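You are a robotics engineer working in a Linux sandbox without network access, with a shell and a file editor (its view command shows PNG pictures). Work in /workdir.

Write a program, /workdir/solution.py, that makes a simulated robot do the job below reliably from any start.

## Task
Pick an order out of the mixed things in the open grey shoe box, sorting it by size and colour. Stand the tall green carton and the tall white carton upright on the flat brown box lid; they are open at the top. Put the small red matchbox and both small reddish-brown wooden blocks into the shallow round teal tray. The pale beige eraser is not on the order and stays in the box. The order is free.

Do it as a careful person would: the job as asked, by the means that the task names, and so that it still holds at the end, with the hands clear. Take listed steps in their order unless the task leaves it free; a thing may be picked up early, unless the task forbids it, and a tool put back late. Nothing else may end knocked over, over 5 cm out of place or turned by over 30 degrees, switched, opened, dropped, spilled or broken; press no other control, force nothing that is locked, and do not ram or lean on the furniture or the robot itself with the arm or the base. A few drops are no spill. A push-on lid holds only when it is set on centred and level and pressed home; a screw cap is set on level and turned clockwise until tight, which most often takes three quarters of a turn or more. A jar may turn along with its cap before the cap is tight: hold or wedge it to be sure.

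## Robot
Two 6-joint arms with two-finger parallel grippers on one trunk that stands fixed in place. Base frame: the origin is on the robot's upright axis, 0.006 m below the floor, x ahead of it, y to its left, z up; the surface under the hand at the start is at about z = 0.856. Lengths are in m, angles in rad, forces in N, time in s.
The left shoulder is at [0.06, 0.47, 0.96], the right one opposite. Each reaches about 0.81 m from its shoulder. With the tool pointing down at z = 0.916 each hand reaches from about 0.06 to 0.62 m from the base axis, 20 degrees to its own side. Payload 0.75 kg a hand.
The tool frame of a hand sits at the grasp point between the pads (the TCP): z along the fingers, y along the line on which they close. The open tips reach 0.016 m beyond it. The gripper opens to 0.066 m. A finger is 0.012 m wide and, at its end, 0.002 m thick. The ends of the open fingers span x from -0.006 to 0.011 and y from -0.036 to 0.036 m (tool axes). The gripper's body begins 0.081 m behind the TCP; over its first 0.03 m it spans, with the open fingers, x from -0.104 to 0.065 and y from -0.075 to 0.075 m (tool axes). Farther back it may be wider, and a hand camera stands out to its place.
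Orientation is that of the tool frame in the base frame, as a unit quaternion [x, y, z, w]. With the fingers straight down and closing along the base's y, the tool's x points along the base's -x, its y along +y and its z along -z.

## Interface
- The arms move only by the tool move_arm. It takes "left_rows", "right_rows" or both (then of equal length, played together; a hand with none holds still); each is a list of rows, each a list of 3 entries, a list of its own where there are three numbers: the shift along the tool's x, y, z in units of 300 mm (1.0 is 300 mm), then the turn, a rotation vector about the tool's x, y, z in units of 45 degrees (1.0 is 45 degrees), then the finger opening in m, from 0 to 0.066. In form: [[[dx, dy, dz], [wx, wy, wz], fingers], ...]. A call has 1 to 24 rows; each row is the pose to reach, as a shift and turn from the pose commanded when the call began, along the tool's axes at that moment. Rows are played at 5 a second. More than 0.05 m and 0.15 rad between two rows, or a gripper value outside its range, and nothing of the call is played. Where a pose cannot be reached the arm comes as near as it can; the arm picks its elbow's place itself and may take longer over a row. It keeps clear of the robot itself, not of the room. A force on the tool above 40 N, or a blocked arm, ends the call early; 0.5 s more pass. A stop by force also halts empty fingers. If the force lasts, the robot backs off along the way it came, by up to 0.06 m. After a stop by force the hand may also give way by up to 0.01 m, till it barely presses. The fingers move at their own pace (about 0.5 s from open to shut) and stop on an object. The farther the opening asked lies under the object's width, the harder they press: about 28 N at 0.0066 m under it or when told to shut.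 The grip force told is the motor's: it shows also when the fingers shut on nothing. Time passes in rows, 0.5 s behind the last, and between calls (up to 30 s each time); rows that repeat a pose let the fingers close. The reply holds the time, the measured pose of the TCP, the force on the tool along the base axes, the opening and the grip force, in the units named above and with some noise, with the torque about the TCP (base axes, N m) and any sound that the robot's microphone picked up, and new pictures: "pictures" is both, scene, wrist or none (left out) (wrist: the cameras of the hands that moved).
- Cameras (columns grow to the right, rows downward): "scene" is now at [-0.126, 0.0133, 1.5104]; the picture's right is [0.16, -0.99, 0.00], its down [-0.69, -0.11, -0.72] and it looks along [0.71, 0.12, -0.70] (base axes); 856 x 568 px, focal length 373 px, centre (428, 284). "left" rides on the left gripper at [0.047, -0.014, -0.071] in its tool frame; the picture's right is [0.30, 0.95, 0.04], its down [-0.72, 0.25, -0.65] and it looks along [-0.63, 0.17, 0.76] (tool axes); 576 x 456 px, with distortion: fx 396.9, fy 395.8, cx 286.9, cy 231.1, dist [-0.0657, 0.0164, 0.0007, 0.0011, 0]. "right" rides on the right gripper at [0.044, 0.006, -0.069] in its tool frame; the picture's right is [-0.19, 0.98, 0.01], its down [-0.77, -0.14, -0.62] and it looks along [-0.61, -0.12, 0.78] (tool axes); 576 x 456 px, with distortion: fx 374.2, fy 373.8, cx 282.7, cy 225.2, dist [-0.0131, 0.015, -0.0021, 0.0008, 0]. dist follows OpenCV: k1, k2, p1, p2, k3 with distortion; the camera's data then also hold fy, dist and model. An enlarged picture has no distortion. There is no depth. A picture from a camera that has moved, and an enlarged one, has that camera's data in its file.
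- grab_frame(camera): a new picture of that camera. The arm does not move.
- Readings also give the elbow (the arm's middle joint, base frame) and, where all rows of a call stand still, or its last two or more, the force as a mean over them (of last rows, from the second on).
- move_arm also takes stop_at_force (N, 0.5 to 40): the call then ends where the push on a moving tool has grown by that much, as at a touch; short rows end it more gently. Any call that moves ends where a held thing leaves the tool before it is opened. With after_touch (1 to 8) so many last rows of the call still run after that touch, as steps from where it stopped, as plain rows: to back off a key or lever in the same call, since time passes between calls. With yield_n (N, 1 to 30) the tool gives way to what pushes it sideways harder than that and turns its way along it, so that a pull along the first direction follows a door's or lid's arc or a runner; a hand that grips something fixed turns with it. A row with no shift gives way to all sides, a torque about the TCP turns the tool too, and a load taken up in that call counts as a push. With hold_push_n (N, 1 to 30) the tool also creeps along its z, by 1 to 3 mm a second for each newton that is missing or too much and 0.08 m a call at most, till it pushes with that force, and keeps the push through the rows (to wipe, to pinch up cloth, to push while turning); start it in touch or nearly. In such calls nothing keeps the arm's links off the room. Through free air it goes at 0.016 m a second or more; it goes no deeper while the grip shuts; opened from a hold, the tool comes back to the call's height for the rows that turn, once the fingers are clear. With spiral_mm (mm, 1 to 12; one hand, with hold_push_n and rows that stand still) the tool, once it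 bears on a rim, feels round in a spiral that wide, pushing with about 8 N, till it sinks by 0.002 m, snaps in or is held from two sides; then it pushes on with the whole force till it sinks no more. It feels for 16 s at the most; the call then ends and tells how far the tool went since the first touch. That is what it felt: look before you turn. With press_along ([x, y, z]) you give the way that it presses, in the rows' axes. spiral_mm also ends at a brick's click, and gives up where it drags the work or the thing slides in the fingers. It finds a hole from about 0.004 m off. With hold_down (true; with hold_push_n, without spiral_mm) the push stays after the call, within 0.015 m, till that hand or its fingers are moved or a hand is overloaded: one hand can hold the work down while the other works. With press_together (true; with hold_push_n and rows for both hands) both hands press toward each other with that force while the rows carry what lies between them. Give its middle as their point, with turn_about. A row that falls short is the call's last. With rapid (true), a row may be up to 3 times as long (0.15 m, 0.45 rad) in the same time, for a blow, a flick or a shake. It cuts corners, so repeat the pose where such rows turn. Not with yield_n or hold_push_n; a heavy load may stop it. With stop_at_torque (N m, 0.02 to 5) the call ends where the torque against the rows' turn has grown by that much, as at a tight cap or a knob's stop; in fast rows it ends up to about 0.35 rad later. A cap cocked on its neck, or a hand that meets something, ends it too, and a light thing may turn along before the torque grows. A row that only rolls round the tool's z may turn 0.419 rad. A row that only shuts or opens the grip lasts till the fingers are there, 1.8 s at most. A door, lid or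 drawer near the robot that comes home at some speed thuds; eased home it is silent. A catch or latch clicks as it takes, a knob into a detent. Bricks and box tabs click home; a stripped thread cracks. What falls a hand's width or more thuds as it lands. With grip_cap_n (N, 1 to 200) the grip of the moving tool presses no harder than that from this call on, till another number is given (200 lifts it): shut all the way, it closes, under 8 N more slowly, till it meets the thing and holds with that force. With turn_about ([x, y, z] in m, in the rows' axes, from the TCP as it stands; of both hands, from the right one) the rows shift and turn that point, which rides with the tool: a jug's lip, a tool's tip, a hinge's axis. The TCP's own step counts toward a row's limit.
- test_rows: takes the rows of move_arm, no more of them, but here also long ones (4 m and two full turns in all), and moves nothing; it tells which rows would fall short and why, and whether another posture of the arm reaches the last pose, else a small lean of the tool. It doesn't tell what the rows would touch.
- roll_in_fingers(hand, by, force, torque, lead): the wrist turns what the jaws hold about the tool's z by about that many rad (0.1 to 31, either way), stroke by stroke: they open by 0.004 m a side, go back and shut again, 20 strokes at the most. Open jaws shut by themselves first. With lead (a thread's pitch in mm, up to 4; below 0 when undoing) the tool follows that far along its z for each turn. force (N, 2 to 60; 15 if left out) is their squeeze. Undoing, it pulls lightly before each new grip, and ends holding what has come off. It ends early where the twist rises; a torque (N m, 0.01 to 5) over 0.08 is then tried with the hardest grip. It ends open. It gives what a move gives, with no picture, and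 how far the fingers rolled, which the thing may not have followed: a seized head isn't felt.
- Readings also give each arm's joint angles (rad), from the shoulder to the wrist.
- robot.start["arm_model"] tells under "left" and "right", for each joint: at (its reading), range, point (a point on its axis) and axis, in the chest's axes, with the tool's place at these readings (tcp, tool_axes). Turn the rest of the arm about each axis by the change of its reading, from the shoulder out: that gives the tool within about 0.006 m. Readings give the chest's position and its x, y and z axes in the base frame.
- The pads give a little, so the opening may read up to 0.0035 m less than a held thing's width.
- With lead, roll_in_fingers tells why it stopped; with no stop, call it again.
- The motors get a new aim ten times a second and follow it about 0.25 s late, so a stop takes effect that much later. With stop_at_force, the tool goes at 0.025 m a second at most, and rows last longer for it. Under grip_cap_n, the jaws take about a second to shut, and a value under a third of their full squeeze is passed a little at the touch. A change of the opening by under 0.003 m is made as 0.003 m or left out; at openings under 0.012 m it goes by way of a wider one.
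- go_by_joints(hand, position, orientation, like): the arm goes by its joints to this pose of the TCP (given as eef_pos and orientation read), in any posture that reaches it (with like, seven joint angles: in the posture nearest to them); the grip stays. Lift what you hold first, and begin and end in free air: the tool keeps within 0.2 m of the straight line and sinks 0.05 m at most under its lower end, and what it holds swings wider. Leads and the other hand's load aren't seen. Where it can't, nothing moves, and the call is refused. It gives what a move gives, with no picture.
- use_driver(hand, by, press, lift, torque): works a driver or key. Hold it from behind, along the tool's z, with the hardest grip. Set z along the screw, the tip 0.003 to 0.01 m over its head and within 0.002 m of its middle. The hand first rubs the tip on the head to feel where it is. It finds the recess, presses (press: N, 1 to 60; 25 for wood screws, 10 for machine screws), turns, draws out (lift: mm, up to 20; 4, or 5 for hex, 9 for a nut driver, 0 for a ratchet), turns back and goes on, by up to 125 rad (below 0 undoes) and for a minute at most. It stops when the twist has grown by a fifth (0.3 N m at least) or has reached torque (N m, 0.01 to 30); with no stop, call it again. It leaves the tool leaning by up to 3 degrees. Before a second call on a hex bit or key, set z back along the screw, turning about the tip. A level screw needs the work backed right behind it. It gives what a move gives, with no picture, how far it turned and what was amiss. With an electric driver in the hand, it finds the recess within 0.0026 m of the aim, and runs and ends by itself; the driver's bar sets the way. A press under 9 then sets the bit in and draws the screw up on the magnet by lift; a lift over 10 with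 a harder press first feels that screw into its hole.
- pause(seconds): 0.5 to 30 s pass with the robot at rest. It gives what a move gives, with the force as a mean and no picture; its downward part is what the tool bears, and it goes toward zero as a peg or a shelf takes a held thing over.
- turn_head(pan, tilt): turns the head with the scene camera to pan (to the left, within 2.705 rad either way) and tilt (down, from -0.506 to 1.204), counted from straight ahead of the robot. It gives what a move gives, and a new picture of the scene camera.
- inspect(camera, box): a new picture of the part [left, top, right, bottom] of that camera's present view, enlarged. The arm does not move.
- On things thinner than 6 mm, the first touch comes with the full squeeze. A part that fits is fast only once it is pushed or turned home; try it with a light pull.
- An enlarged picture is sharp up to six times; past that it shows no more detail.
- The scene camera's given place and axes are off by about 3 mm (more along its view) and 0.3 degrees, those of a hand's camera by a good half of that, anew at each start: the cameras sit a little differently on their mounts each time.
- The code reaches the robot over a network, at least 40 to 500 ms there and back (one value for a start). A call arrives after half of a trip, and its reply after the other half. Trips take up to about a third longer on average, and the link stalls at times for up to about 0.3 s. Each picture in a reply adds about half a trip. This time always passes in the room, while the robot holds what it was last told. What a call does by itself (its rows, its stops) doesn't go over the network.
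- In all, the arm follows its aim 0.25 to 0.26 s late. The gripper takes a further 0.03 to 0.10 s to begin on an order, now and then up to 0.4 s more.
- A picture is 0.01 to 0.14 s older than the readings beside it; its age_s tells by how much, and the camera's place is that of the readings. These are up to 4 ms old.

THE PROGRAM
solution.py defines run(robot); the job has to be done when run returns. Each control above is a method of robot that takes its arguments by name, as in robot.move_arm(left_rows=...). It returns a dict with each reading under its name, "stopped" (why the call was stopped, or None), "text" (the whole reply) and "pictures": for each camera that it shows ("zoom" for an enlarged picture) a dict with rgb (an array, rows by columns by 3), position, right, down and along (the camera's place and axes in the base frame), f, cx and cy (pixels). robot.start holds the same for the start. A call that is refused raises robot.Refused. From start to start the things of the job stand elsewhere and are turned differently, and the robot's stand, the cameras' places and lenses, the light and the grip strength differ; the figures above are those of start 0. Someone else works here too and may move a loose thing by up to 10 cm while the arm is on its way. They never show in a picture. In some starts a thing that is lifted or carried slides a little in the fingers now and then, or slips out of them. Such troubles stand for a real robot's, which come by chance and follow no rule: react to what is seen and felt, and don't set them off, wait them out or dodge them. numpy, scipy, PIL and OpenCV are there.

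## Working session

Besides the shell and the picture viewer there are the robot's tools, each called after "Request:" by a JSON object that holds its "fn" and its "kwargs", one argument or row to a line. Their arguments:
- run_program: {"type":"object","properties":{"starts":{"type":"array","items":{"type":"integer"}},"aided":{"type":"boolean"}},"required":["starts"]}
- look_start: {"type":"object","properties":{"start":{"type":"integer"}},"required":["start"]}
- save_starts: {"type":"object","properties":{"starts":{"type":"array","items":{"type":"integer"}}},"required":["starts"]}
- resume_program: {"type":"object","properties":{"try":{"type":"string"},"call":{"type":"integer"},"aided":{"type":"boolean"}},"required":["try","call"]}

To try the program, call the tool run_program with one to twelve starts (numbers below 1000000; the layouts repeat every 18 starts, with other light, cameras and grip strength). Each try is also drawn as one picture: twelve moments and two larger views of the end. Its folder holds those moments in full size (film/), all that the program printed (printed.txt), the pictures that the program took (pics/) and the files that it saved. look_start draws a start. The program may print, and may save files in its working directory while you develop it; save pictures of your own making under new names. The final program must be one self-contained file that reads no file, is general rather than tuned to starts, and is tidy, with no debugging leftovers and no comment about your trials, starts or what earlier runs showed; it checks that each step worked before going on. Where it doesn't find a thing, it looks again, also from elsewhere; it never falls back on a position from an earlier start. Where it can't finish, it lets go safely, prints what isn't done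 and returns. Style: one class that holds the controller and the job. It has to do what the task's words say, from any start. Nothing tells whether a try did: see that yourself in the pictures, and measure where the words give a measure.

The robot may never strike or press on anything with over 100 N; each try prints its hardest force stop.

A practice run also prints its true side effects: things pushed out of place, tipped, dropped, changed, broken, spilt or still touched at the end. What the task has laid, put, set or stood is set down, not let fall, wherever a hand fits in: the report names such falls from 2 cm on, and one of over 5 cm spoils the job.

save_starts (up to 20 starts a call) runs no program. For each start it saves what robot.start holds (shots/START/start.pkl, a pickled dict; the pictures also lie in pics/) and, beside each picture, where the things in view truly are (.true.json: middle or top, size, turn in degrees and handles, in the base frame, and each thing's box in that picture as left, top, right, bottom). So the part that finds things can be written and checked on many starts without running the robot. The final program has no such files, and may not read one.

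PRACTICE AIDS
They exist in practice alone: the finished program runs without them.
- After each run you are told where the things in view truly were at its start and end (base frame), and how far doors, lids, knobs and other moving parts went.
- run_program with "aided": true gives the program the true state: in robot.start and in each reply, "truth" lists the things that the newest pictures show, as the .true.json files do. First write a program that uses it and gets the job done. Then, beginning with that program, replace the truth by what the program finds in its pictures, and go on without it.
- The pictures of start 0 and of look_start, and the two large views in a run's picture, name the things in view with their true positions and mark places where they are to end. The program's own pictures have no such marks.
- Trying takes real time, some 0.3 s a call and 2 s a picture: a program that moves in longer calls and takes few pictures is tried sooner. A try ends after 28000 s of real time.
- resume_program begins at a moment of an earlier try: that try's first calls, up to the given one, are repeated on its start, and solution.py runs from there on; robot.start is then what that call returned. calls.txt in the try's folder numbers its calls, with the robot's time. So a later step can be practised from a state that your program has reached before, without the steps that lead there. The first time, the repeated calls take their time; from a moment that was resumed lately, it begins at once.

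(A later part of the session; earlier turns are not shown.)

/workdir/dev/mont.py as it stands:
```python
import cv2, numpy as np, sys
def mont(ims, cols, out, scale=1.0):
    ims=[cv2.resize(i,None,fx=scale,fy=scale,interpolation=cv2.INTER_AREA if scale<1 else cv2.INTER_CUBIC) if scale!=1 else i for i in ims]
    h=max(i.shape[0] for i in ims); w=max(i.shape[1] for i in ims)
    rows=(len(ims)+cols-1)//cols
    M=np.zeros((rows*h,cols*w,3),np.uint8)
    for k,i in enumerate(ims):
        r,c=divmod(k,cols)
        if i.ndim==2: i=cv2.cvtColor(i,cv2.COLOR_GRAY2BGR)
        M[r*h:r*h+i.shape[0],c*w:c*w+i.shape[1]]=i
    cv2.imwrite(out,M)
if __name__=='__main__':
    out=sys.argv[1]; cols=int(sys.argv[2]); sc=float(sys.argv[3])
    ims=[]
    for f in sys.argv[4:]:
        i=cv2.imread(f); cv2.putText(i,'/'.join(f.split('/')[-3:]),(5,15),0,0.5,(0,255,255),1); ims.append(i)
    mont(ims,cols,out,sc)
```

View /workdir/view/a.png

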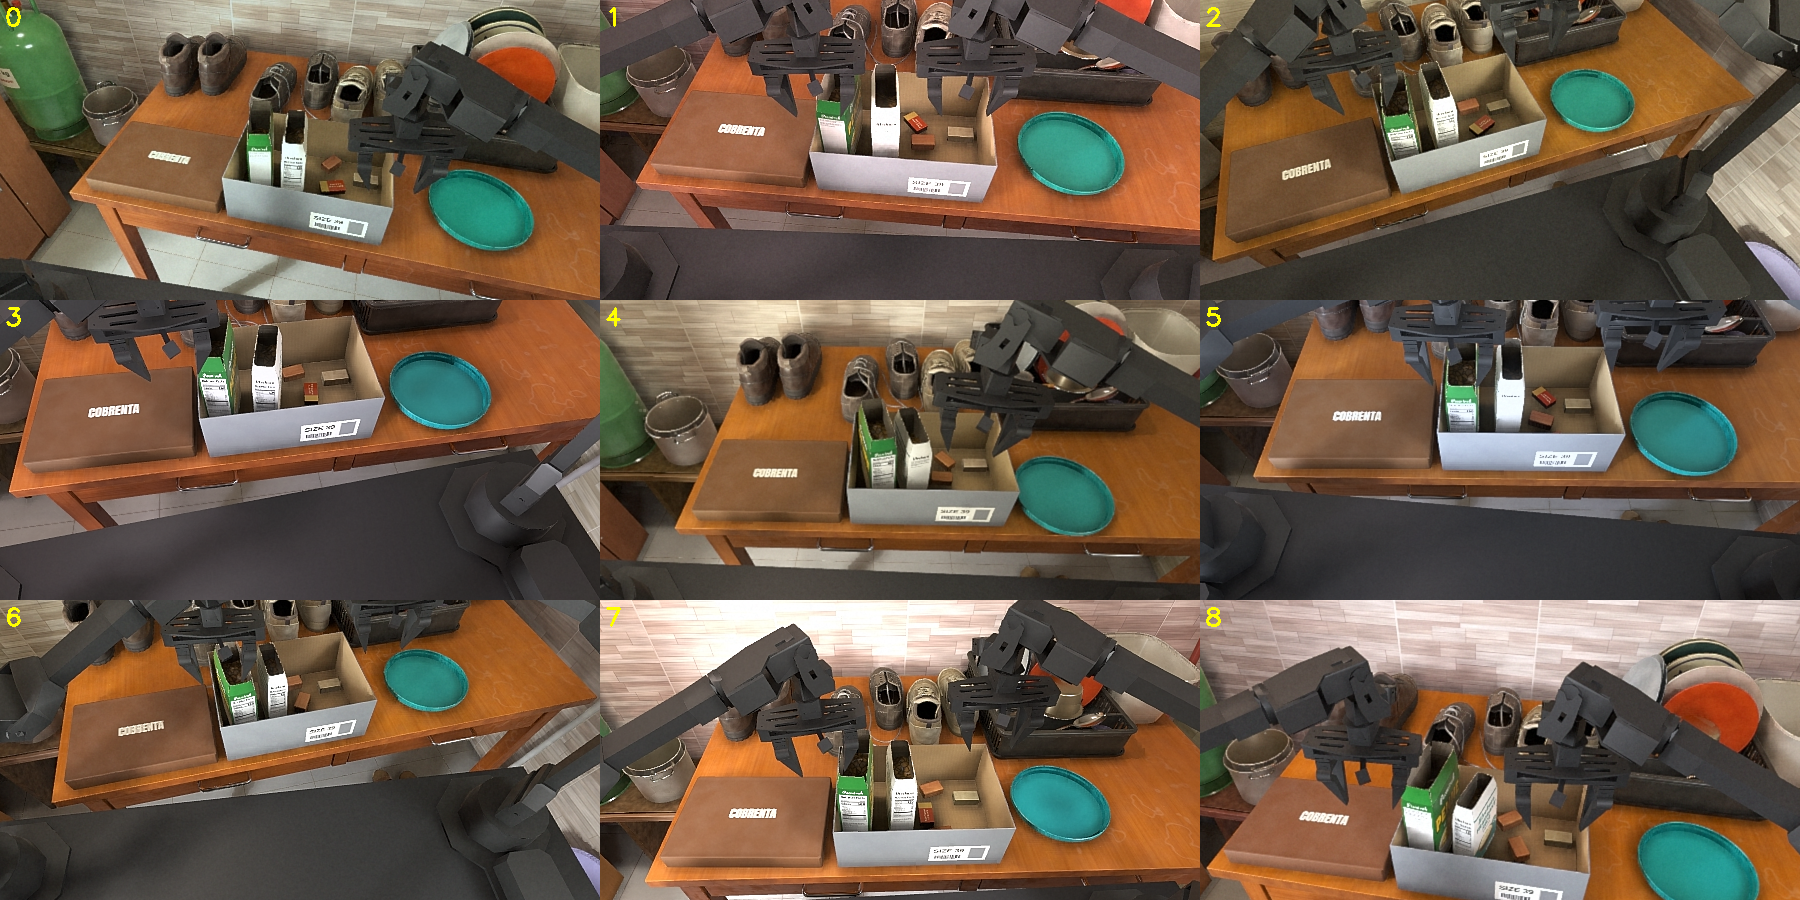

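View /workdir/view/b.png

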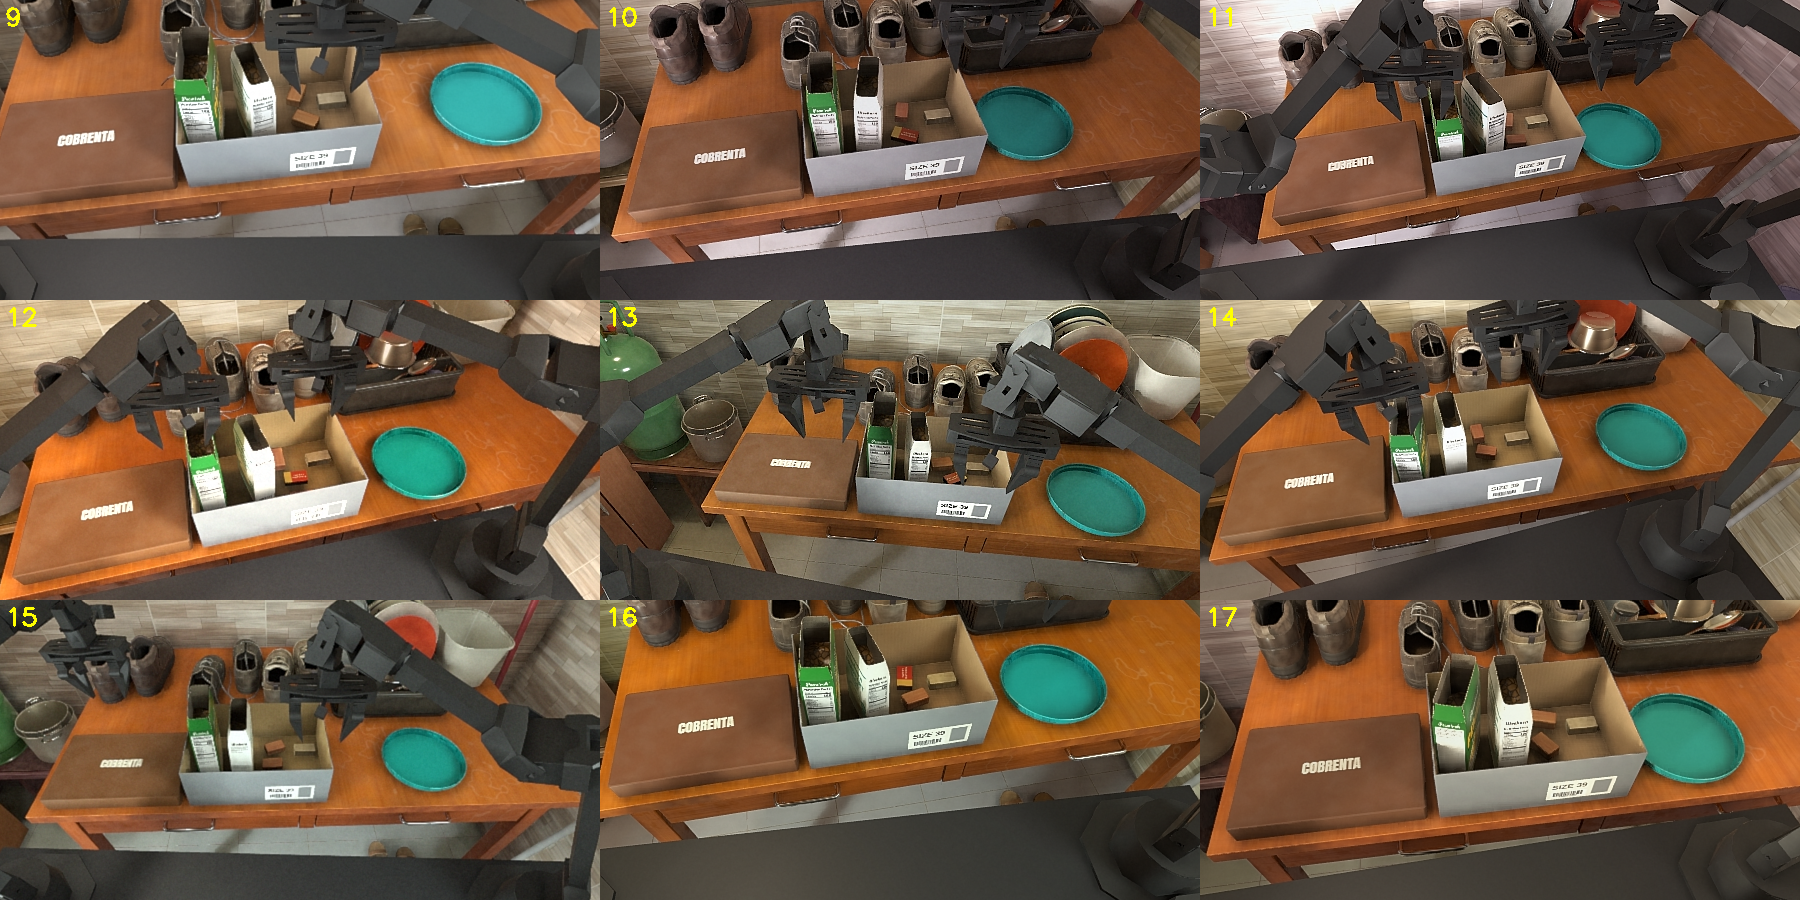

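```bash
cd /workdir && python3 - <<'E'
import json, pickle, numpy as np
from collections import defaultdict
T=defaultdict(list)
for s in range(18):
    t=json.load(open(f'shots/{s}/pics/000_scene.true.json'))['things']
    for o in t: T[o['name']].append((s,o))
for n,l in T.items():
    print(n)
    for s,o in l:
        print('  ',s,o.get('centre',o.get('top')),o['size'],o['yaw'],o.get('tilt'),o.get('foot_top_z'))
for s in range(18):
    d=pickle.load(open(f'shots/{s}/start.pkl','rb'))
    p=d['pictures']
    print(s,d['left_eef_pos'],d['right_eef_pos'],d['head pan, tilt'],p['scene']['position'],p['scene']['f'],p['scene']['rgb'].shape,p['left']['rgb'].shape,p['left']['f'],p['right']['f'],d['chest position'])
E
```

```text
pasta box
   0 [0.447, 0.14, 0.949] [0.114, 0.053, 0.179] 8.0 0 [0.86, 1.039]
   1 [0.376, 0.097, 0.945] [0.125, 0.057, 0.18] -8.0 0 [0.855, 1.036]
   2 [0.363, -0.01, 0.936] [0.128, 0.059, 0.182] 175.0 0 [0.845, 1.027]
   3 [0.373, -0.012, 0.962] [0.114, 0.052, 0.202] 167.0 0 [0.861, 1.062]
   4 [0.386, 0.03, 0.943] [0.123, 0.057, 0.195] -166.0 0 [0.846, 1.041]
   5 [0.361, 0.084, 0.934] [0.128, 0.059, 0.178] -175.0 0 [0.845, 1.023]
   6 [0.368, 0.021, 0.944] [0.128, 0.059, 0.176] -168.0 0 [0.855, 1.032]
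   7 [0.339, 0.015, 0.961] [0.13, 0.06, 0.204] 174.0 0 [0.858, 1.063]
   8 [0.42, 0.125, 0.952] [0.13, 0.06, 0.203] -13.0 0 [0.85, 1.054]
   9 [0.387, 0.129, 0.944] [0.128, 0.059, 0.194] -178.0 0 [0.847, 1.041]
   10 [0.4, 0.042, 0.953] [0.116, 0.053, 0.197] 179.0 0 [0.855, 1.052]
   11 [0.368, -0.018, 0.948] [0.127, 0.058, 0.181] 2.0 0 [0.857, 1.038]
   12 [0.337, 0.027, 0.944] [0.118, 0.054, 0.185] -177.0 0 [0.851, 1.036]
   13 [0.472, 0.123, 0.952] [0.13, 0.06, 0.205] -175.0 0 [0.85, 1.054]
   14 [0.36, -0.016, 0.945] [0.119, 0.055, 0.192] 167.0 0 [0.849, 1.04]
   15 [0.406, 0.18, 0.957] [0.117, 0.054, 0.206] -171.0 0 [0.854, 1.06]
   16 [0.402, 0.031, 0.942] [0.128, 0.059, 0.18] 177.0 0 [0.852, 1.032]
   17 [0.347, -0.057, 0.956] [0.117, 0.054, 0.194] -20.0 0 [0.858, 1.053]
box lid
   0 [0.448, 0.361, 0.874] [0.309, 0.209, 0.036] -94.0 0 [0.856, 0.891]
   1 [0.378, 0.311, 0.869] [0.309, 0.209, 0.036] -94.0 0 [0.851, 0.887]
   2 [0.351, 0.206, 0.859] [0.309, 0.209, 0.036] -87.0 0 [0.841, 0.877]
   3 [0.397, 0.206, 0.875] [0.309, 0.209, 0.036] -95.0 0 [0.857, 0.893]
   4 [0.377, 0.257, 0.86] [0.309, 0.209, 0.036] -89.0 0 [0.842, 0.878]
   5 [0.338, 0.301, 0.859] [0.309, 0.209, 0.036] -85.0 0 [0.841, 0.877]
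   6 [0.344, 0.24, 0.869] [0.309, 0.209, 0.036] -84.0 0 [0.851, 0.887]
   7 [0.343, 0.237, 0.872] [0.309, 0.209, 0.036] -93.0 0 [0.854, 0.89]
   8 [0.442, 0.354, 0.864] [0.309, 0.209, 0.036] -94.0 0 [0.846, 0.882]
   9 [0.35, 0.34, 0.861] [0.309, 0.209, 0.036] -83.0 0 [0.843, 0.879]
   10 [0.37, 0.259, 0.869] [0.309, 0.209, 0.036] -87.0 0 [0.851, 0.887]
   11 [0.354, 0.204, 0.871] [0.309, 0.209, 0.036] -86.0 0 [0.853, 0.889]
   12 [0.32, 0.233, 0.865] [0.309, 0.209, 0.036] -89.0 0 [0.847, 0.883]
   13 [0.436, 0.348, 0.863] [0.309, 0.209, 0.036] -85.0 0 [0.846, 0.881]
   14 [0.384, 0.204, 0.863] [0.309, 0.209, 0.036] -95.0 0 [0.845, 0.881]
   15 [0.378, 0.394, 0.868] [0.309, 0.209, 0.036] -87.0 0 [0.85, 0.886]
   16 [0.375, 0.246, 0.866] [0.309, 0.209, 0.036] -87.0 0 [0.848, 0.884]
   17 [0.349, 0.164, 0.872] [0.309, 0.209, 0.036] -92.0 0 [0.854, 0.89]
fragrant rice box
   0 [0.437, 0.067, 0.947] [0.118, 0.049, 0.175] -176.0 0 [0.86, 1.035]
   1 [0.36, 0.012, 0.946] [0.123, 0.051, 0.182] 3.0 0 [0.855, 1.037]
   2 [0.376, -0.092, 0.935] [0.122, 0.051, 0.18] -178.0 0 [0.845, 1.025]
   3 [0.363, -0.098, 0.947] [0.117, 0.049, 0.172] 165.0 0 [0.861, 1.033]
   4 [0.391, -0.041, 0.933] [0.118, 0.049, 0.175] 15.0 0 [0.846, 1.021]
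   5 [0.376, -0.001, 0.933] [0.118, 0.049, 0.175] 5.0 0 [0.845, 1.02]
   6 [0.388, -0.057, 0.935] [0.108, 0.045, 0.16] -172.0 0 [0.855, 1.015]
   7 [0.346, -0.071, 0.946] [0.118, 0.049, 0.175] -179.0 0 [0.858, 1.033]
   8 [0.414, 0.048, 0.929] [0.106, 0.044, 0.157] 160.0 0 [0.85, 1.007]
   9 [0.395, 0.041, 0.929] [0.111, 0.046, 0.164] -160.0 0 [0.847, 1.012]
   10 [0.4, -0.041, 0.945] [0.122, 0.051, 0.181] 172.0 0 [0.855, 1.036]
   11 [0.394, -0.1, 0.945] [0.119, 0.05, 0.176] -160.0 0 [0.857, 1.033]
   12 [0.34, -0.07, 0.934] [0.111, 0.046, 0.165] 11.0 0 [0.851, 1.016]
   13 [0.474, 0.044, 0.934] [0.114, 0.048, 0.169] -169.0 0 [0.85, 1.018]
   14 [0.372, -0.099, 0.933] [0.114, 0.048, 0.168] -2.0 0 [0.849, 1.017]
   15 [0.4, 0.097, 0.943] [0.12, 0.05, 0.178] 5.0 0 [0.854, 1.032]
   16 [0.405, -0.05, 0.933] [0.109, 0.046, 0.162] -165.0 0 [0.852, 1.014]
   17 [0.349, -0.139, 0.95] [0.124, 0.052, 0.183] 178.0 0 [0.858, 1.042]
matchbox
   0 [0.439, -0.022, 0.867] [0.054, 0.031, 0.014] -76.0 0 [0.86, 0.874]
   1 [0.431, -0.054, 0.862] [0.05, 0.029, 0.014] -145.0 0 [0.855, 0.869]
   2 [0.377, -0.19, 0.852] [0.056, 0.032, 0.015] -63.0 0 [0.845, 0.86]
   3 [0.381, -0.192, 0.868] [0.05, 0.028, 0.014] -11.0 0 [0.861, 0.875]
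   4 [0.33, -0.124, 0.853] [0.051, 0.029, 0.015] 146.0 0 [0.846, 0.86]
   5 [0.445, -0.082, 0.852] [0.049, 0.028, 0.013] -138.0 0 [0.845, 0.859]
   6 [0.334, -0.138, 0.862] [0.057, 0.032, 0.014] 96.0 0 [0.855, 0.869]
   7 [0.34, -0.131, 0.866] [0.052, 0.03, 0.014] 179.0 0 [0.858, 0.873]
   8 [0.355, -0.018, 0.857] [0.055, 0.031, 0.014] 78.0 0 [0.85, 0.864]
   9 [0.346, -0.039, 0.855] [0.05, 0.029, 0.014] 97.0 0 [0.847, 0.862]
   10 [0.402, -0.114, 0.862] [0.054, 0.031, 0.013] -114.0 0 [0.855, 0.868]
   11 [0.331, -0.193, 0.864] [0.053, 0.03, 0.014] -82.0 0 [0.857, 0.871]
   12 [0.333, -0.158, 0.858] [0.05, 0.028, 0.014] -95.0 0 [0.851, 0.866]
   13 [0.484, -0.055, 0.857] [0.05, 0.029, 0.014] 125.0 0 [0.85, 0.864]
   14 [0.301, -0.163, 0.856] [0.052, 0.029, 0.014] 72.0 0 [0.849, 0.863]
   15 [0.35, 0.017, 0.861] [0.049, 0.028, 0.014] 93.0 0 [0.854, 0.868]
   16 [0.472, -0.133, 0.859] [0.054, 0.031, 0.014] -8.0 0 [0.852, 0.866]
teal lid
   0 [0.433, -0.334, 0.86] [0.143, 0.143] -173.0 None None
   1 [0.362, -0.369, 0.855] [0.143, 0.143] -19.0 None None
   2 [0.38, -0.483, 0.845] [0.143, 0.143] -68.0 None None
   3 [0.338, -0.46, 0.861] [0.143, 0.143] -51.0 None None
   4 [0.362, -0.377, 0.846] [0.143, 0.143] 166.0 None None
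   5 [0.376, -0.363, 0.845] [0.143, 0.143] 32.0 None None
   6 [0.437, -0.455, 0.855] [0.143, 0.143] -5.0 None None
   7 [0.358, -0.432, 0.858] [0.143, 0.143] -167.0 None None
   8 [0.397, -0.364, 0.85] [0.143, 0.143] -175.0 None None
   9 [0.448, -0.403, 0.847] [0.143, 0.143] -127.0 None None
   10 [0.412, -0.372, 0.855] [0.143, 0.143] -104.0 None None
   11 [0.364, -0.43, 0.857] [0.143, 0.143] 88.0 None None
   12 [0.318, -0.442, 0.851] [0.143, 0.143] 24.0 None None
   13 [0.486, -0.373, 0.85] [0.143, 0.143] -179.0 None None
   14 [0.327, -0.551, 0.849] [0.143, 0.143] 13.0 None None
   15 [0.436, -0.362, 0.854] [0.143, 0.143] -115.0 None None
   16 [0.423, -0.426, 0.852] [0.143, 0.143] -108.0 None None
   17 [0.327, -0.471, 0.858] [0.143, 0.143] -112.0 None None
cedar block
   0 [0.509, -0.015, 0.869] [0.046, 0.028, 0.02] 140.0 0 [0.86, 0.879]
   0 [0.384, -0.011, 0.869] [0.046, 0.028, 0.02] 89.0 0 [0.86, 0.879]
   1 [0.375, -0.068, 0.866] [0.049, 0.029, 0.021] 91.0 0 [0.855, 0.876]
   1 [0.307, -0.075, 0.866] [0.049, 0.029, 0.021] 81.0 0 [0.855, 0.876]
   2 [0.444, -0.174, 0.855] [0.054, 0.032, 0.021] 94.0 0 [0.845, 0.866]
   2 [0.318, -0.171, 0.855] [0.054, 0.032, 0.021] 92.0 0 [0.845, 0.866]
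   3 [0.445, -0.167, 0.87] [0.049, 0.029, 0.018] -83.0 0 [0.861, 0.879]
   3 [0.316, -0.175, 0.87] [0.049, 0.029, 0.018] -105.0 0 [0.861, 0.879]
   4 [0.448, -0.128, 0.855] [0.047, 0.028, 0.019] 41.0 0 [0.846, 0.864]
   4 [0.395, -0.117, 0.855] [0.047, 0.028, 0.019] -94.0 0 [0.846, 0.864]
   5 [0.326, -0.097, 0.855] [0.049, 0.029, 0.02] 118.0 0 [0.845, 0.865]
   5 [0.379, -0.075, 0.855] [0.049, 0.029, 0.02] 75.0 0 [0.845, 0.865]
   6 [0.46, -0.113, 0.866] [0.052, 0.031, 0.021] -80.0 0 [0.855, 0.877]
   6 [0.393, -0.131, 0.866] [0.052, 0.031, 0.021] 156.0 0 [0.855, 0.877]
   7 [0.407, -0.153, 0.868] [0.051, 0.03, 0.019] 107.0 0 [0.858, 0.877]
   7 [0.284, -0.154, 0.868] [0.051, 0.03, 0.019] 97.0 0 [0.858, 0.877]
   8 [0.412, -0.036, 0.86] [0.049, 0.029, 0.02] -158.0 0 [0.85, 0.871]
   8 [0.484, -0.017, 0.86] [0.049, 0.029, 0.02] 123.0 0 [0.85, 0.871]
   9 [0.471, -0.038, 0.857] [0.048, 0.029, 0.02] 162.0 0 [0.847, 0.867]
   9 [0.405, -0.054, 0.857] [0.048, 0.029, 0.02] 64.0 0 [0.847, 0.867]
   10 [0.468, -0.116, 0.865] [0.047, 0.028, 0.02] -12.0 0 [0.855, 0.875]
   10 [0.339, -0.127, 0.865] [0.047, 0.028, 0.02] 85.0 0 [0.855, 0.875]
   11 [0.446, -0.173, 0.868] [0.048, 0.029, 0.021] 165.0 0 [0.857, 0.878]
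   11 [0.38, -0.18, 0.868] [0.048, 0.029, 0.021] -95.0 0 [0.857, 0.878]
   12 [0.393, -0.128, 0.862] [0.054, 0.032, 0.021] 177.0 0 [0.851, 0.872]
   12 [0.274, -0.157, 0.862] [0.054, 0.032, 0.021] 87.0 0 [0.851, 0.872]
   13 [0.528, -0.018, 0.859] [0.054, 0.032, 0.019] 109.0 0 [0.85, 0.869]
   13 [0.421, -0.058, 0.859] [0.054, 0.032, 0.019] -86.0 0 [0.85, 0.869]
   14 [0.436, -0.176, 0.859] [0.046, 0.028, 0.021] -5.0 0 [0.849, 0.87]
   14 [0.374, -0.18, 0.859] [0.046, 0.028, 0.021] -117.0 0 [0.849, 0.87]
   15 [0.461, 0.022, 0.863] [0.051, 0.031, 0.019] -68.0 0 [0.854, 0.873]
   15 [0.403, 0.026, 0.863] [0.051, 0.031, 0.019] -84.0 0 [0.854, 0.873]
   16 [0.411, -0.144, 0.863] [0.05, 0.03, 0.021] -72.0 0 [0.852, 0.873]
   16 [0.348, -0.155, 0.863] [0.05, 0.03, 0.021] -87.0 0 [0.852, 0.873]
   17 [0.409, -0.224, 0.869] [0.05, 0.03, 0.021] 70.0 0 [0.858, 0.879]
   17 [0.346, -0.211, 0.869] [0.05, 0.03, 0.021] -150.0 0 [0.858, 0.879]
shoe box
   0 [0.432, 0.027, 0.916] [0.321, 0.221, 0.121] -94.0 0 [0.856, 0.976]
   1 [0.361, -0.026, 0.912] [0.321, 0.221, 0.121] -93.0 0 [0.851, 0.972]
   2 [0.371, -0.129, 0.901] [0.321, 0.221, 0.121] -87.0 0 [0.841, 0.962]
   3 [0.374, -0.131, 0.917] [0.321, 0.221, 0.121] -93.0 0 [0.857, 0.978]
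   4 [0.389, -0.077, 0.902] [0.321, 0.221, 0.121] -89.0 0 [0.842, 0.963]
   5 [0.37, -0.036, 0.902] [0.321, 0.221, 0.121] -85.0 0 [0.841, 0.962]
   6 [0.384, -0.092, 0.912] [0.321, 0.221, 0.121] -84.0 0 [0.851, 0.972]
   7 [0.336, -0.105, 0.915] [0.321, 0.221, 0.121] -91.0 0 [0.854, 0.975]
   8 [0.41, 0.01, 0.906] [0.321, 0.221, 0.121] -96.0 0 [0.846, 0.967]
   9 [0.396, 0.008, 0.904] [0.321, 0.221, 0.121] -83.0 0 [0.843, 0.964]
   10 [0.395, -0.075, 0.911] [0.321, 0.221, 0.121] -87.0 0 [0.851, 0.972]
   11 [0.383, -0.13, 0.913] [0.321, 0.221, 0.121] -86.0 0 [0.853, 0.974]
   12 [0.329, -0.101, 0.908] [0.321, 0.221, 0.121] -89.0 0 [0.847, 0.968]
   13 [0.472, 0.008, 0.906] [0.321, 0.221, 0.121] -85.0 0 [0.846, 0.966]
   14 [0.361, -0.138, 0.905] [0.321, 0.221, 0.121] -95.0 0 [0.845, 0.966]
   15 [0.403, 0.06, 0.91] [0.321, 0.221, 0.121] -87.0 0 [0.85, 0.971]
   16 [0.4, -0.088, 0.908] [0.321, 0.221, 0.121] -87.0 0 [0.848, 0.969]
   17 [0.342, -0.171, 0.915] [0.321, 0.221, 0.121] -92.0 0 [0.854, 0.975]
suede eraser
   0 [0.469, -0.096, 0.87] [0.055, 0.028, 0.02] -94.0 0 [0.86, 0.88]
   1 [0.399, -0.149, 0.865] [0.055, 0.028, 0.02] -93.0 0 [0.855, 0.875]
   2 [0.422, -0.247, 0.855] [0.055, 0.028, 0.02] -87.0 0 [0.845, 0.865]
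   3 [0.412, -0.253, 0.871] [0.055, 0.028, 0.02] -93.0 0 [0.861, 0.881]
   4 [0.436, -0.196, 0.856] [0.055, 0.028, 0.02] -89.0 0 [0.846, 0.866]
   5 [0.425, -0.152, 0.855] [0.055, 0.028, 0.02] -85.0 0 [0.845, 0.865]
   6 [0.442, -0.207, 0.865] [0.055, 0.028, 0.02] -84.0 0 [0.855, 0.875]
   7 [0.377, -0.226, 0.868] [0.055, 0.028, 0.02] -91.0 0 [0.858, 0.878]
   8 [0.443, -0.114, 0.86] [0.055, 0.028, 0.02] -96.0 0 [0.85, 0.87]
   9 [0.455, -0.106, 0.857] [0.055, 0.028, 0.02] -83.0 0 [0.847, 0.867]
   10 [0.447, -0.192, 0.865] [0.055, 0.028, 0.02] -87.0 0 [0.855, 0.875]
   11 [0.436, -0.247, 0.867] [0.055, 0.028, 0.02] -86.0 0 [0.857, 0.877]
   12 [0.375, -0.221, 0.861] [0.055, 0.028, 0.02] -89.0 0 [0.851, 0.871]
   13 [0.527, -0.108, 0.86] [0.055, 0.028, 0.02] -85.0 0 [0.85, 0.87]
   14 [0.396, -0.262, 0.859] [0.055, 0.028, 0.02] -94.0 0 [0.849, 0.869]
   15 [0.455, -0.057, 0.864] [0.055, 0.028, 0.02] -87.0 0 [0.854, 0.874]
   16 [0.453, -0.205, 0.862] [0.055, 0.028, 0.02] -87.0 0 [0.852, 0.872]
   17 [0.383, -0.293, 0.868] [0.055, 0.028, 0.02] -92.0 0 [0.858, 0.878]
tub lid
   0 [0.433, -0.334, 0.866] [0.208, 0.208, 0.021] -173.0 0 [0.856, 0.877]
   1 [0.362, -0.369, 0.862] [0.208, 0.208, 0.021] -19.0 0 [0.851, 0.872]
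   2 [0.38, -0.483, 0.851] [0.208, 0.208, 0.021] -68.0 0 [0.841, 0.862]
   3 [0.338, -0.46, 0.867] [0.208, 0.208, 0.021] -51.0 0 [0.857, 0.878]
   4 [0.362, -0.377, 0.852] [0.208, 0.208, 0.021] 166.0 0 [0.842, 0.863]
   5 [0.376, -0.363, 0.852] [0.208, 0.208, 0.021] 32.0 0 [0.841, 0.862]
   6 [0.437, -0.455, 0.862] [0.208, 0.208, 0.021] -5.0 0 [0.851, 0.872]
   7 [0.358, -0.432, 0.865] [0.208, 0.208, 0.021] -167.0 0 [0.854, 0.875]
   8 [0.397, -0.364, 0.857] [0.208, 0.208, 0.021] -175.0 0 [0.846, 0.867]
   9 [0.448, -0.403, 0.854] [0.208, 0.208, 0.021] -127.0 0 [0.843, 0.864]
   10 [0.412, -0.372, 0.862] [0.208, 0.208, 0.021] -104.0 0 [0.851, 0.872]
   11 [0.364, -0.43, 0.864] [0.208, 0.208, 0.021] 88.0 0 [0.853, 0.874]
   12 [0.318, -0.442, 0.858] [0.208, 0.208, 0.021] 24.0 0 [0.847, 0.868]
   13 [0.486, -0.373, 0.856] [0.208, 0.208, 0.021] -179.0 0 [0.846, 0.867]
   15 [0.436, -0.362, 0.86] [0.208, 0.208, 0.021] -115.0 0 [0.85, 0.871]
   16 [0.423, -0.426, 0.859] [0.208, 0.208, 0.021] -108.0 0 [0.848, 0.869]
   17 [0.327, -0.471, 0.865] [0.208, 0.208, 0.021] -112.0 0 [0.854, 0.875]
left table drawerTraceback (most recent call last):
  File "<stdin>", line 10, in <module>
KeyError: 'size'
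```

```bash
cd /workdir && python3 - <<'E'
import sys; sys.path.insert(0,'dev')
from mont import mont
import pickle, cv2, numpy as np
from scipy.spatial.transform import Rotation as R
np.set_printoptions(precision=3,suppress=True,linewidth=200)
ims=[]
for s in range(18):
    d=pickle.load(open(f'shots/{s}/start.pkl','rb'))
    for h in ('left','right'):
        p=d['pictures'][h]
        Rm=R.from_quat(d[h+'_orientation']).as_matrix()
        print(s,h,Rm.T@(p['position']-d[h+'_eef_pos']),Rm.T@p['right'],Rm.T@p['along'],p['dist'],p['cx'],p['cy'])
        if s in (1,2,4,5,7,8):
            i=p['rgb'][...,::-1].copy()
            cv2.putText(i,str(s)+h,(5,25),0,0.8,(0,255,255),2)
            ims.append(i)
mont(ims,4,'view/a.png',0.8)
E
```

```text
0 left [ 0.047 -0.013 -0.072] [0.302 0.953 0.035] [-0.625  0.17   0.762] [-0.066  0.016  0.001  0.001  0.   ] 286.9 231.1
0 right [ 0.043  0.006 -0.07 ] [-0.186  0.983  0.008] [-0.611 -0.122  0.782] [-0.013  0.015 -0.002  0.001  0.   ] 282.7 225.2
1 left [ 0.047 -0.009 -0.071] [ 0.305  0.952 -0.004] [-0.596  0.193  0.78 ] [-0.063  0.027  0.002  0.001  0.   ] 290.1 224.4
1 right [ 0.052  0.016 -0.075] [-0.248  0.967 -0.063] [-0.61  -0.105  0.786] [-0.053  0.021 -0.002 -0.002  0.   ] 291.6 220.4
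2 left [ 0.048 -0.013 -0.072] [ 0.3    0.954 -0.002] [-0.55   0.174  0.817] [-0.068  0.027  0.    -0.     0.   ] 281.5 222.5
2 right [ 0.05   0.02  -0.075] [-0.227  0.974  0.015] [-0.632 -0.159  0.758] [-0.026  0.009  0.    -0.     0.   ] 295.2 235.6
3 left [ 0.051 -0.008 -0.075] [ 0.206  0.976 -0.064] [-0.51   0.163  0.845] [-0.042  0.007 -0.     0.002  0.   ] 279.7 220.8
3 right [ 0.054  0.012 -0.075] [-0.154  0.987  0.031] [-0.528 -0.109  0.842] [-0.006 -0.014 -0.002  0.002  0.   ] 279.5 225.3
4 left [ 0.05  -0.016 -0.07 ] [0.291 0.957 0.02 ] [-0.637  0.178  0.75 ] [-0.007  0.004  0.001  0.002  0.   ] 278.1 223.1
4 right [ 0.048  0.013 -0.07 ] [-0.247  0.966  0.072] [-0.621 -0.215  0.754] [-0.011  0.003 -0.001  0.     0.   ] 285.2 219.5
5 left [ 0.046 -0.011 -0.073] [ 0.212  0.977 -0.015] [-0.587  0.14   0.797] [-0.04   0.018  0.002 -0.002  0.   ] 292.3 236.4
5 right [ 0.051  0.01  -0.075] [-0.288  0.957 -0.035] [-0.578 -0.145  0.803] [-0.007 -0.008 -0.002 -0.     0.   ] 305.3 224.9
6 left [ 0.046 -0.008 -0.071] [ 0.28   0.96  -0.026] [-0.573  0.188  0.798] [-0.077  0.021  0.    -0.001  0.   ] 305.3 235.1
6 right [ 0.046  0.012 -0.071] [-0.159  0.987  0.03 ] [-0.517 -0.109  0.849] [-0.033  0.012  0.     0.001  0.   ] 288.1 233.0
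7 left [ 0.047 -0.014 -0.07 ] [ 0.234  0.97  -0.063] [-0.516  0.179  0.838] [-0.016  0.002 -0.    -0.001  0.   ] 271.2 236.8
7 right [ 0.05   0.01  -0.071] [-0.171  0.985  0.012] [-0.648 -0.122  0.752] [-0.021  0.012  0.002 -0.001  0.   ] 299.0 230.6
8 left [ 0.049 -0.012 -0.07 ] [ 0.284  0.957 -0.055] [-0.622  0.228  0.749] [-0.073  0.012 -0.001 -0.001  0.   ] 296.6 229.3
8 right [ 0.047  0.018 -0.07 ] [-0.29   0.955 -0.057] [-0.63  -0.146  0.763] [-0.001 -0.011 -0.001  0.001  0.   ] 290.3 233.9
9 left [ 0.055 -0.008 -0.073] [ 0.345  0.938 -0.002] [-0.613  0.227  0.757] [-0.067  0.025  0.002  0.001  0.   ] 279.2 220.5
9 right [ 0.049  0.009 -0.071] [-0.244  0.969 -0.029] [-0.553 -0.114  0.825] [-0.007 -0.024  0.001 -0.001  0.   ] 298.9 227.5
10 left [ 0.056 -0.013 -0.075] [ 0.194  0.981 -0.016] [-0.621  0.136  0.772] [-0.067  0.028  0.    -0.001  0.   ] 287.0 230.6
10 right [ 0.043  0.016 -0.07 ] [-0.284  0.958  0.048] [-0.519 -0.196  0.832] [-0.059  0.008 -0.001 -0.     0.   ] 296.6 223.3
11 left [ 0.047 -0.011 -0.073] [0.353 0.936 0.017] [-0.519  0.181  0.836] [-0.014  0.003 -0.001  0.002  0.   ] 288.5 229.1
11 right [ 0.05   0.014 -0.073] [-0.291  0.952 -0.096] [-0.564 -0.089  0.821] [-0.041  0.015  0.    -0.     0.   ] 278.6 240.9
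12 left [ 0.048 -0.016 -0.073] [0.282 0.957 0.076] [-0.567  0.102  0.818] [-0.055  0.005  0.001  0.001  0.   ] 300.2 214.3
12 right [ 0.053  0.011 -0.073] [-0.287  0.955 -0.078] [-0.527 -0.089  0.845] [-0.056  0.01   0.    -0.     0.   ] 305.3 232.5
13 left [ 0.046 -0.017 -0.07 ] [0.259 0.966 0.   ] [-0.607  0.162  0.778] [-0.024  0.015 -0.001 -0.001  0.   ] 282.9 223.2
13 right [ 0.05   0.009 -0.071] [-0.319  0.948 -0.017] [-0.596 -0.186  0.781] [-0.006  0.001 -0.     0.001  0.   ] 285.1 238.5
14 left [ 0.05 -0.01 -0.07] [0.34  0.94  0.013] [-0.545  0.186  0.818] [-0.016  0.002  0.001 -0.001  0.   ] 289.7 236.4
14 right [ 0.05   0.019 -0.07 ] [-0.175  0.985  0.008] [-0.546 -0.104  0.831] [-0.054  0.004 -0.001 -0.001  0.   ] 284.9 225.0
15 left [ 0.051 -0.013 -0.075] [0.375 0.927 0.   ] [-0.5    0.202  0.842] [-0.04   0.014  0.    -0.003  0.   ] 288.6 226.4
15 right [ 0.044  0.013 -0.07 ] [-0.259  0.964  0.065] [-0.544 -0.201  0.815] [-0.024 -0.009  0.    -0.001  0.   ] 296.9 226.0
16 left [ 0.045 -0.015 -0.07 ] [0.247 0.968 0.043] [-0.651  0.133  0.747] [ 0.001  0.    -0.001 -0.001  0.   ] 284.8 224.0
16 right [ 0.052  0.014 -0.073] [-0.236  0.971 -0.041] [-0.578 -0.107  0.809] [-0.057  0.017 -0.001 -0.002  0.   ] 286.7 221.2
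17 left [ 0.05  -0.01  -0.069] [ 0.144  0.99  -0.002] [-0.598  0.089  0.797] [-0.045 -0.004  0.001 -0.     0.   ] 277.0 241.2
17 right [ 0.049  0.014 -0.074] [-0.33   0.944 -0.006] [-0.563 -0.192  0.804] [-0.016 -0.     0.001  0.001  0.   ] 283.9 225.9
```

View /workdir/view/a.png

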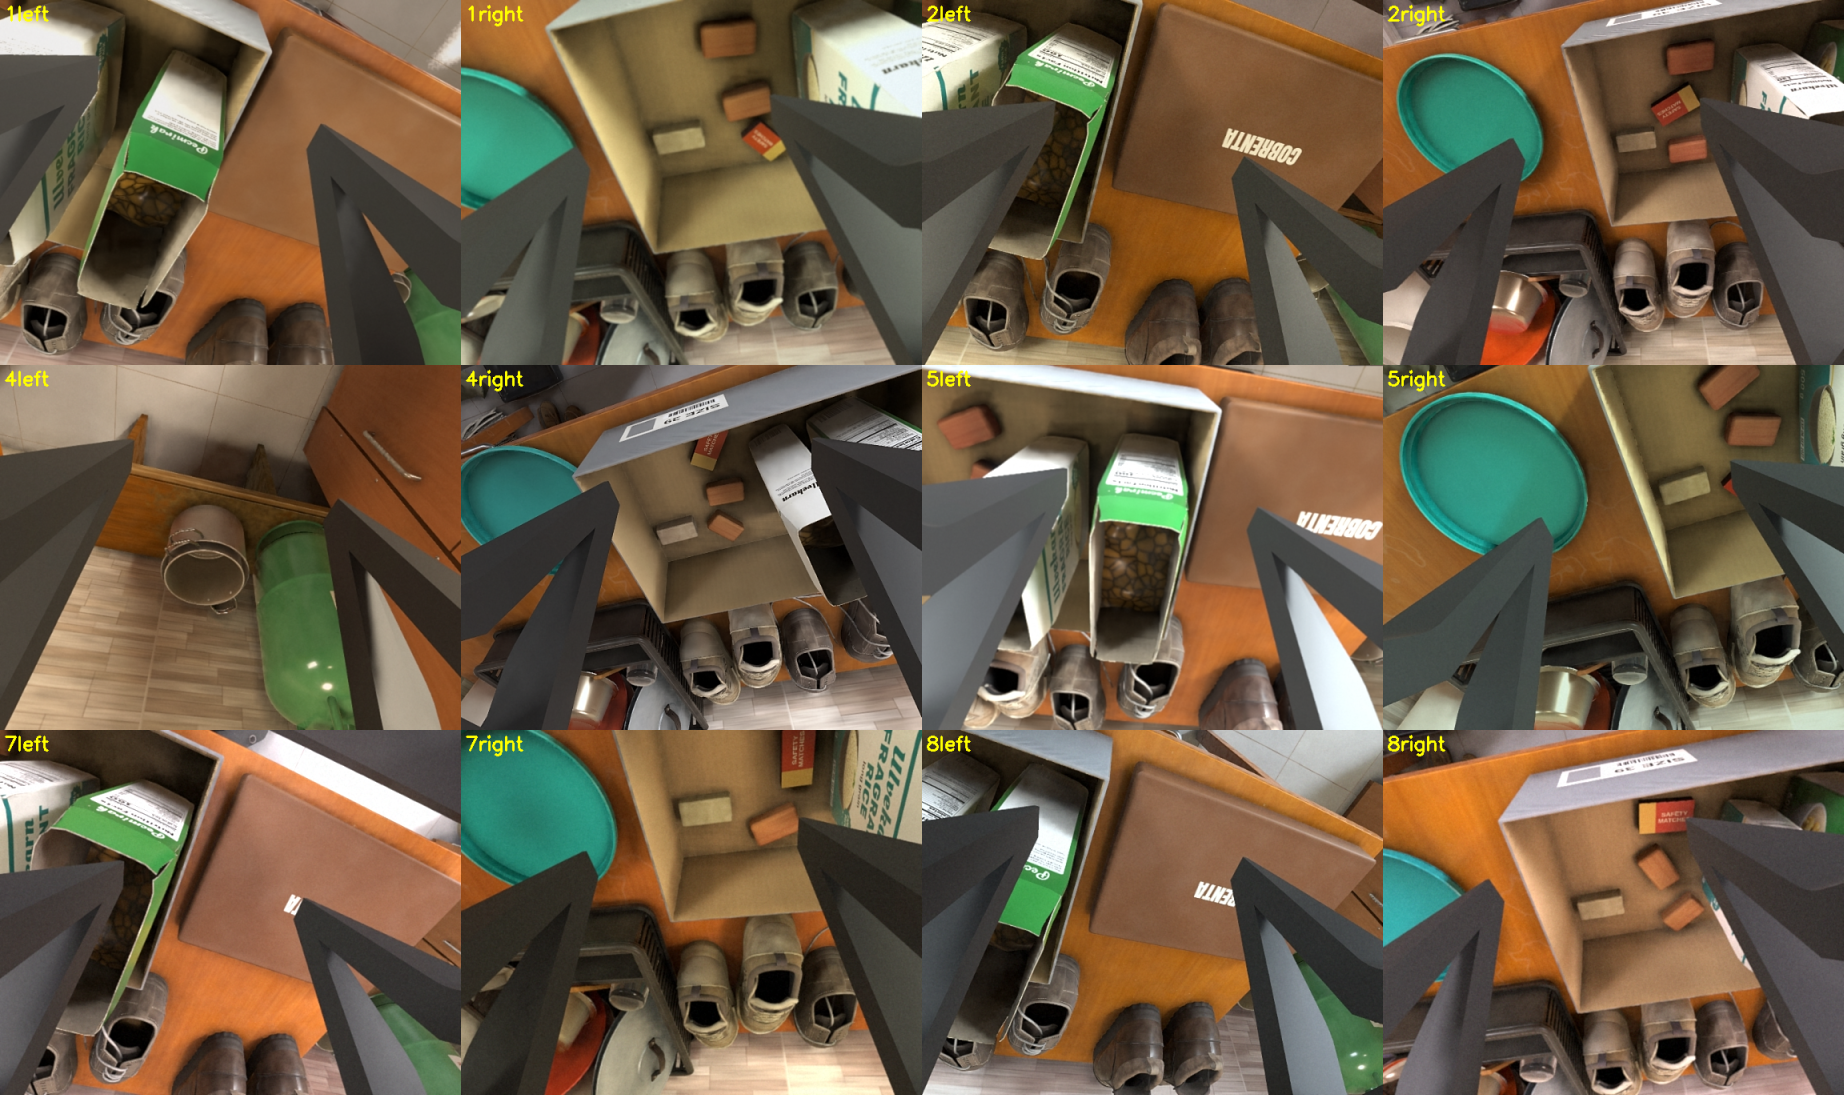

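```bash
cd /workdir && cat > dev/base.py <<'E'
import numpy as np, pickle, os, time
from scipy.spatial.transform import Rotation as Rot
np.set_printoptions(precision=4,suppress=True,linewidth=200)
DOWN=np.diag([-1.,1,-1])
def rz(a): return Rot.from_rotvec([0,0,a]).as_matrix()
def ry(a): return Rot.from_rotvec([0,a,0]).as_matrix()
def rx(a): return Rot.from_rotvec([a,0,0]).as_matrix()
class B:
    def __init__(s,robot):
        s.r=robot; s.s=dict(robot.start); s.log=[('start',{},robot.start)]; s.g={'left':.066,'right':.066}
    def call(s,name,**k):
        o=getattr(s.r,name)(**k); s.log.append((name,k,o))
        s.s.update(o); return o
    def pose(s,h): return np.array(s.s[h+'_eef_pos']),Rot.from_quat(s.s[h+'_orientation']).as_matrix()
    def rel(s,h,d,w,g=None,step=.04,astep=.12,hold=1,**k):
        if g is not None: s.g[h]=g
        n=int(max(1,np.ceil(np.linalg.norm(d)/step),np.ceil(np.linalg.norm(w)/astep)))
        rows=[[list(np.array(d)*t/.3),list(np.array(w)*t/(np.pi/4)),s.g[h]] for t in list(np.arange(1,n+1)/n)+[1]*hold]
        return s.call('move_arm',**{h+'_rows':rows[:24]},**k)
    def go(s,h,p,R,g=None,**k):
        p0,R0=s.pose(h)
        o=s.rel(h,R0.T@(np.array(p)-p0),Rot.from_matrix(R0.T@R).as_rotvec(),g,**k)
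        p1,R1=s.pose(h)
        print(h,'t',o['time_s'],'err mm',((p1-p)*1000).round(1),'deg',np.degrees(Rot.from_matrix(R1@R.T).as_rotvec()).round(2),'F',o[h+'_contact_force'],o['stopped'])
        return o
    def save(s): pickle.dump(s.log,open('log.pkl','wb'))
E
cat dev/base.py > solution.py; cat >> solution.py <<'E'
def run(robot):
    b=B(robot)
    print(os.getcwd(), os.path.exists('/workdir/dev/base.py'))
    o=b.go('right',[.30,-.10,1.15],DOWN); print(o['text'])
    o=b.call('turn_head',pan=0.,tilt=0.55); print(o['text'])
    for R in (DOWN, rz(np.pi/2)@DOWN, rz(np.pi*.9)@DOWN, rz(np.pi/4)@DOWN):
        b.go('right',[.25,-.0,1.15],R)
        b.go('right',[.25,-.0,1.15],R)
        o=b.call('inspect',camera='scene',box=[228,130,628,440]); print(o['text'], o.keys())
    R=rx(np.pi/2)@DOWN
    b.go('right',[.25,-.0,1.25],R);b.go('right',[.25,0.05,1.25],R)
    o=b.call('inspect',camera='scene',box=[228,130,628,440])
    R=rx(np.pi/2)@rz(np.pi/2)@DOWN
    b.go('right',[.25,-.0,1.25],R);b.go('right',[.25,0.05,1.25],R)
    o=b.call('inspect',camera='scene',box=[228,130,628,440])
    o=b.call('test_rows',right_rows=[[[0,0,3.],[0,0,0],.066]]); print(o)
    o=b.call('grab_frame',camera='right'); print(o['text'])
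    o=b.call('inspect',camera='right',box=[0,0,576,456]); print(o['text'], {k:(v if k!='rgb' else v.shape) for k,v in o['pictures']['zoom'].items()})
    b.save()
E
```

```text
(no output)
```

Request:
{"fn": "run_program", "kwargs": {
  "starts": [0],
  "aided": true
}}

```text
start 0: the program ran to its end; ended at 24 s after 23 calls; force stops 0; side effects: none; picture: runs/002_start0/film.png
truly, at the start (base frame, m): pasta box middle [0.447, 0.14, 0.949], turned 8.0 degrees; box lid middle [0.448, 0.361, 0.874], turned -94.0 degrees; fragrant rice box middle [0.437, 0.067, 0.947], turned -176.0 degrees; matchbox middle [0.439, -0.022, 0.867], turned -76.0 degrees; teal lid top [0.433, -0.334, 0.86], turned -173.0 degrees; cedar block middle [0.509, -0.015, 0.869], turned 140.0 degrees; cedar block middle [0.384, -0.011, 0.869], turned 89.0 degrees; shoe box middle [0.432, 0.027, 0.916], turned -94.0 degrees; suede eraser middle [0.469, -0.096, 0.87], turned -94.0 degrees; tub lid middle [0.433, -0.334, 0.866], turned -173.0 degrees
truly, at the end (base frame, m): pasta box middle [0.447, 0.14, 0.949], turned 8.0 degrees; box lid middle [0.448, 0.361, 0.874], turned -94.0 degrees; fragrant rice box middle [0.437, 0.067, 0.947], turned -176.0 degrees; matchbox middle [0.439, -0.022, 0.867], turned -76.0 degrees; teal lid top [0.433, -0.334, 0.86], turned -173.0 degrees; cedar block middle [0.509, -0.015, 0.869], turned 140.0 degrees; shoe box middle [0.432, 0.027, 0.916], turned -94.0 degrees
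t', '1.83 times; it has an f, cx and cy of its own', 'truth', 'pictures'])
right t 11.2 err mm [ 17.9 -46.1  -3.9] deg [ 1.45 -0.51 -5.23] F [-4.4, -10.3, -5.7] None
right t 12.3 err mm [ 15.6 -44.3  -4.8] deg [ 1.39 -0.66 -4.87] F [-0.1, -2.5, 1.4] None
1.83 times; it has an f, cx and cy of its own dict_keys(['stopped', 'text', '1.83 times; it has an f, cx and cy of its own', 'truth', 'pictures'])
right t 16.3 err mm [  4.5   6.2 -11.7] deg [-1.13  0.81  0.49] F [11.0, 13.2, 4.8] None
right t 17.6 err mm [-5.6 -9.7 11.9] deg [ 0.97 -0.49 -0.16] F [-7.0, -14.3, -6.9] None
right t 21.6 err mm [  4.8   9.6 -12. ] deg [-1.03  0.69  0.11] F [8.4, 12.9, 3.0] None
right t 22.9 err mm [-4.4 -9.7 10.2] deg [ 1.09 -0.75  0.4 ] F [-7.1, -13.9, -7.9] None
{'stopped': None, 'text': 'right hand would fall short: row 1 (row 1: the arm is stretched; short by 0.724 m and 0.0 rad; no clear posture reaches the last pose from here)', 'right hand would fall short': 'row 1 (row 1: the arm is stretched; short by 0.724 m and 0.0 rad; no clear posture reaches the last pose from here)', 'truth': [{'name': 'pasta box', 'centre': [0.447, 0.14, 0.949], 'size': [0.114, 0.053, 0.179], 'yaw': 8.0, 'tilt': 0, 'foot_top_z': [0.86, 1.039]}, {'name': 'box lid', 'centre': [0.448, 0.361, 0.874], 'size': [0.309, 0.209, 0.036], 'yaw': -94.0, 'tilt': 0, 'foot_top_z': [0.856, 0.891]}, {'name': 'fragrant rice box', 'centre': [0.437, 0.067, 0.947], 'size': [0.118, 0.049, 0.175], 'yaw': -176.0, 'tilt': 0, 'foot_top_z': [0.86, 1.035]}, {'name': 'matchbox', 'centre': [0.439, -0.022, 0.867], 'size': [0.054, 0.031, 0.014], 'yaw': -76.0, 'tilt': 0, 'foot_top_z': [0.86, 0.874]}, {'name': 'teal lid', 'top': [0.433, -0.334, 0.86], 'size': [0.143, 0.143], 'yaw': -173.0}, {'name': 'cedar block', 'centre': [0.509, -0.015, 0.869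], 'size': [0.046, 0.028, 0.02], 'yaw': 140.0, 'tilt': 0, 'foot_top_z': [0.86, 0.879]}, {'name': 'cedar block', 'centre': [0.384, -0.011, 0.869], 'size': [0.046, 0.028, 0.02], 'yaw': 89.0, 'tilt': 0, 'foot_top_z': [0.86, 0.879]}, {'name': 'shoe box', 'centre': [0.432, 0.027, 0.916], 'size': [0.321, 0.221, 0.121], 'yaw': -94.0, 'tilt': 0, 'foot_top_z': [0.856, 0.976]}], 'pictures': {}}
taken
0.99 times; it has an f, cx and cy of its own {'position': array([ 0.2408, -0.0284,  1.2153]), 'right': array([-0.985 ,  0.0003,  0.1724]), 'down': array([ 0.1328, -0.6367,  0.7596]), 'along': array([0.11  , 0.7711, 0.6271]), 'f': 371.4, 'cx': 283.2, 'cy': 223.4, 'age_s': 0.097, 'rgb': (454, 576, 3)}
```

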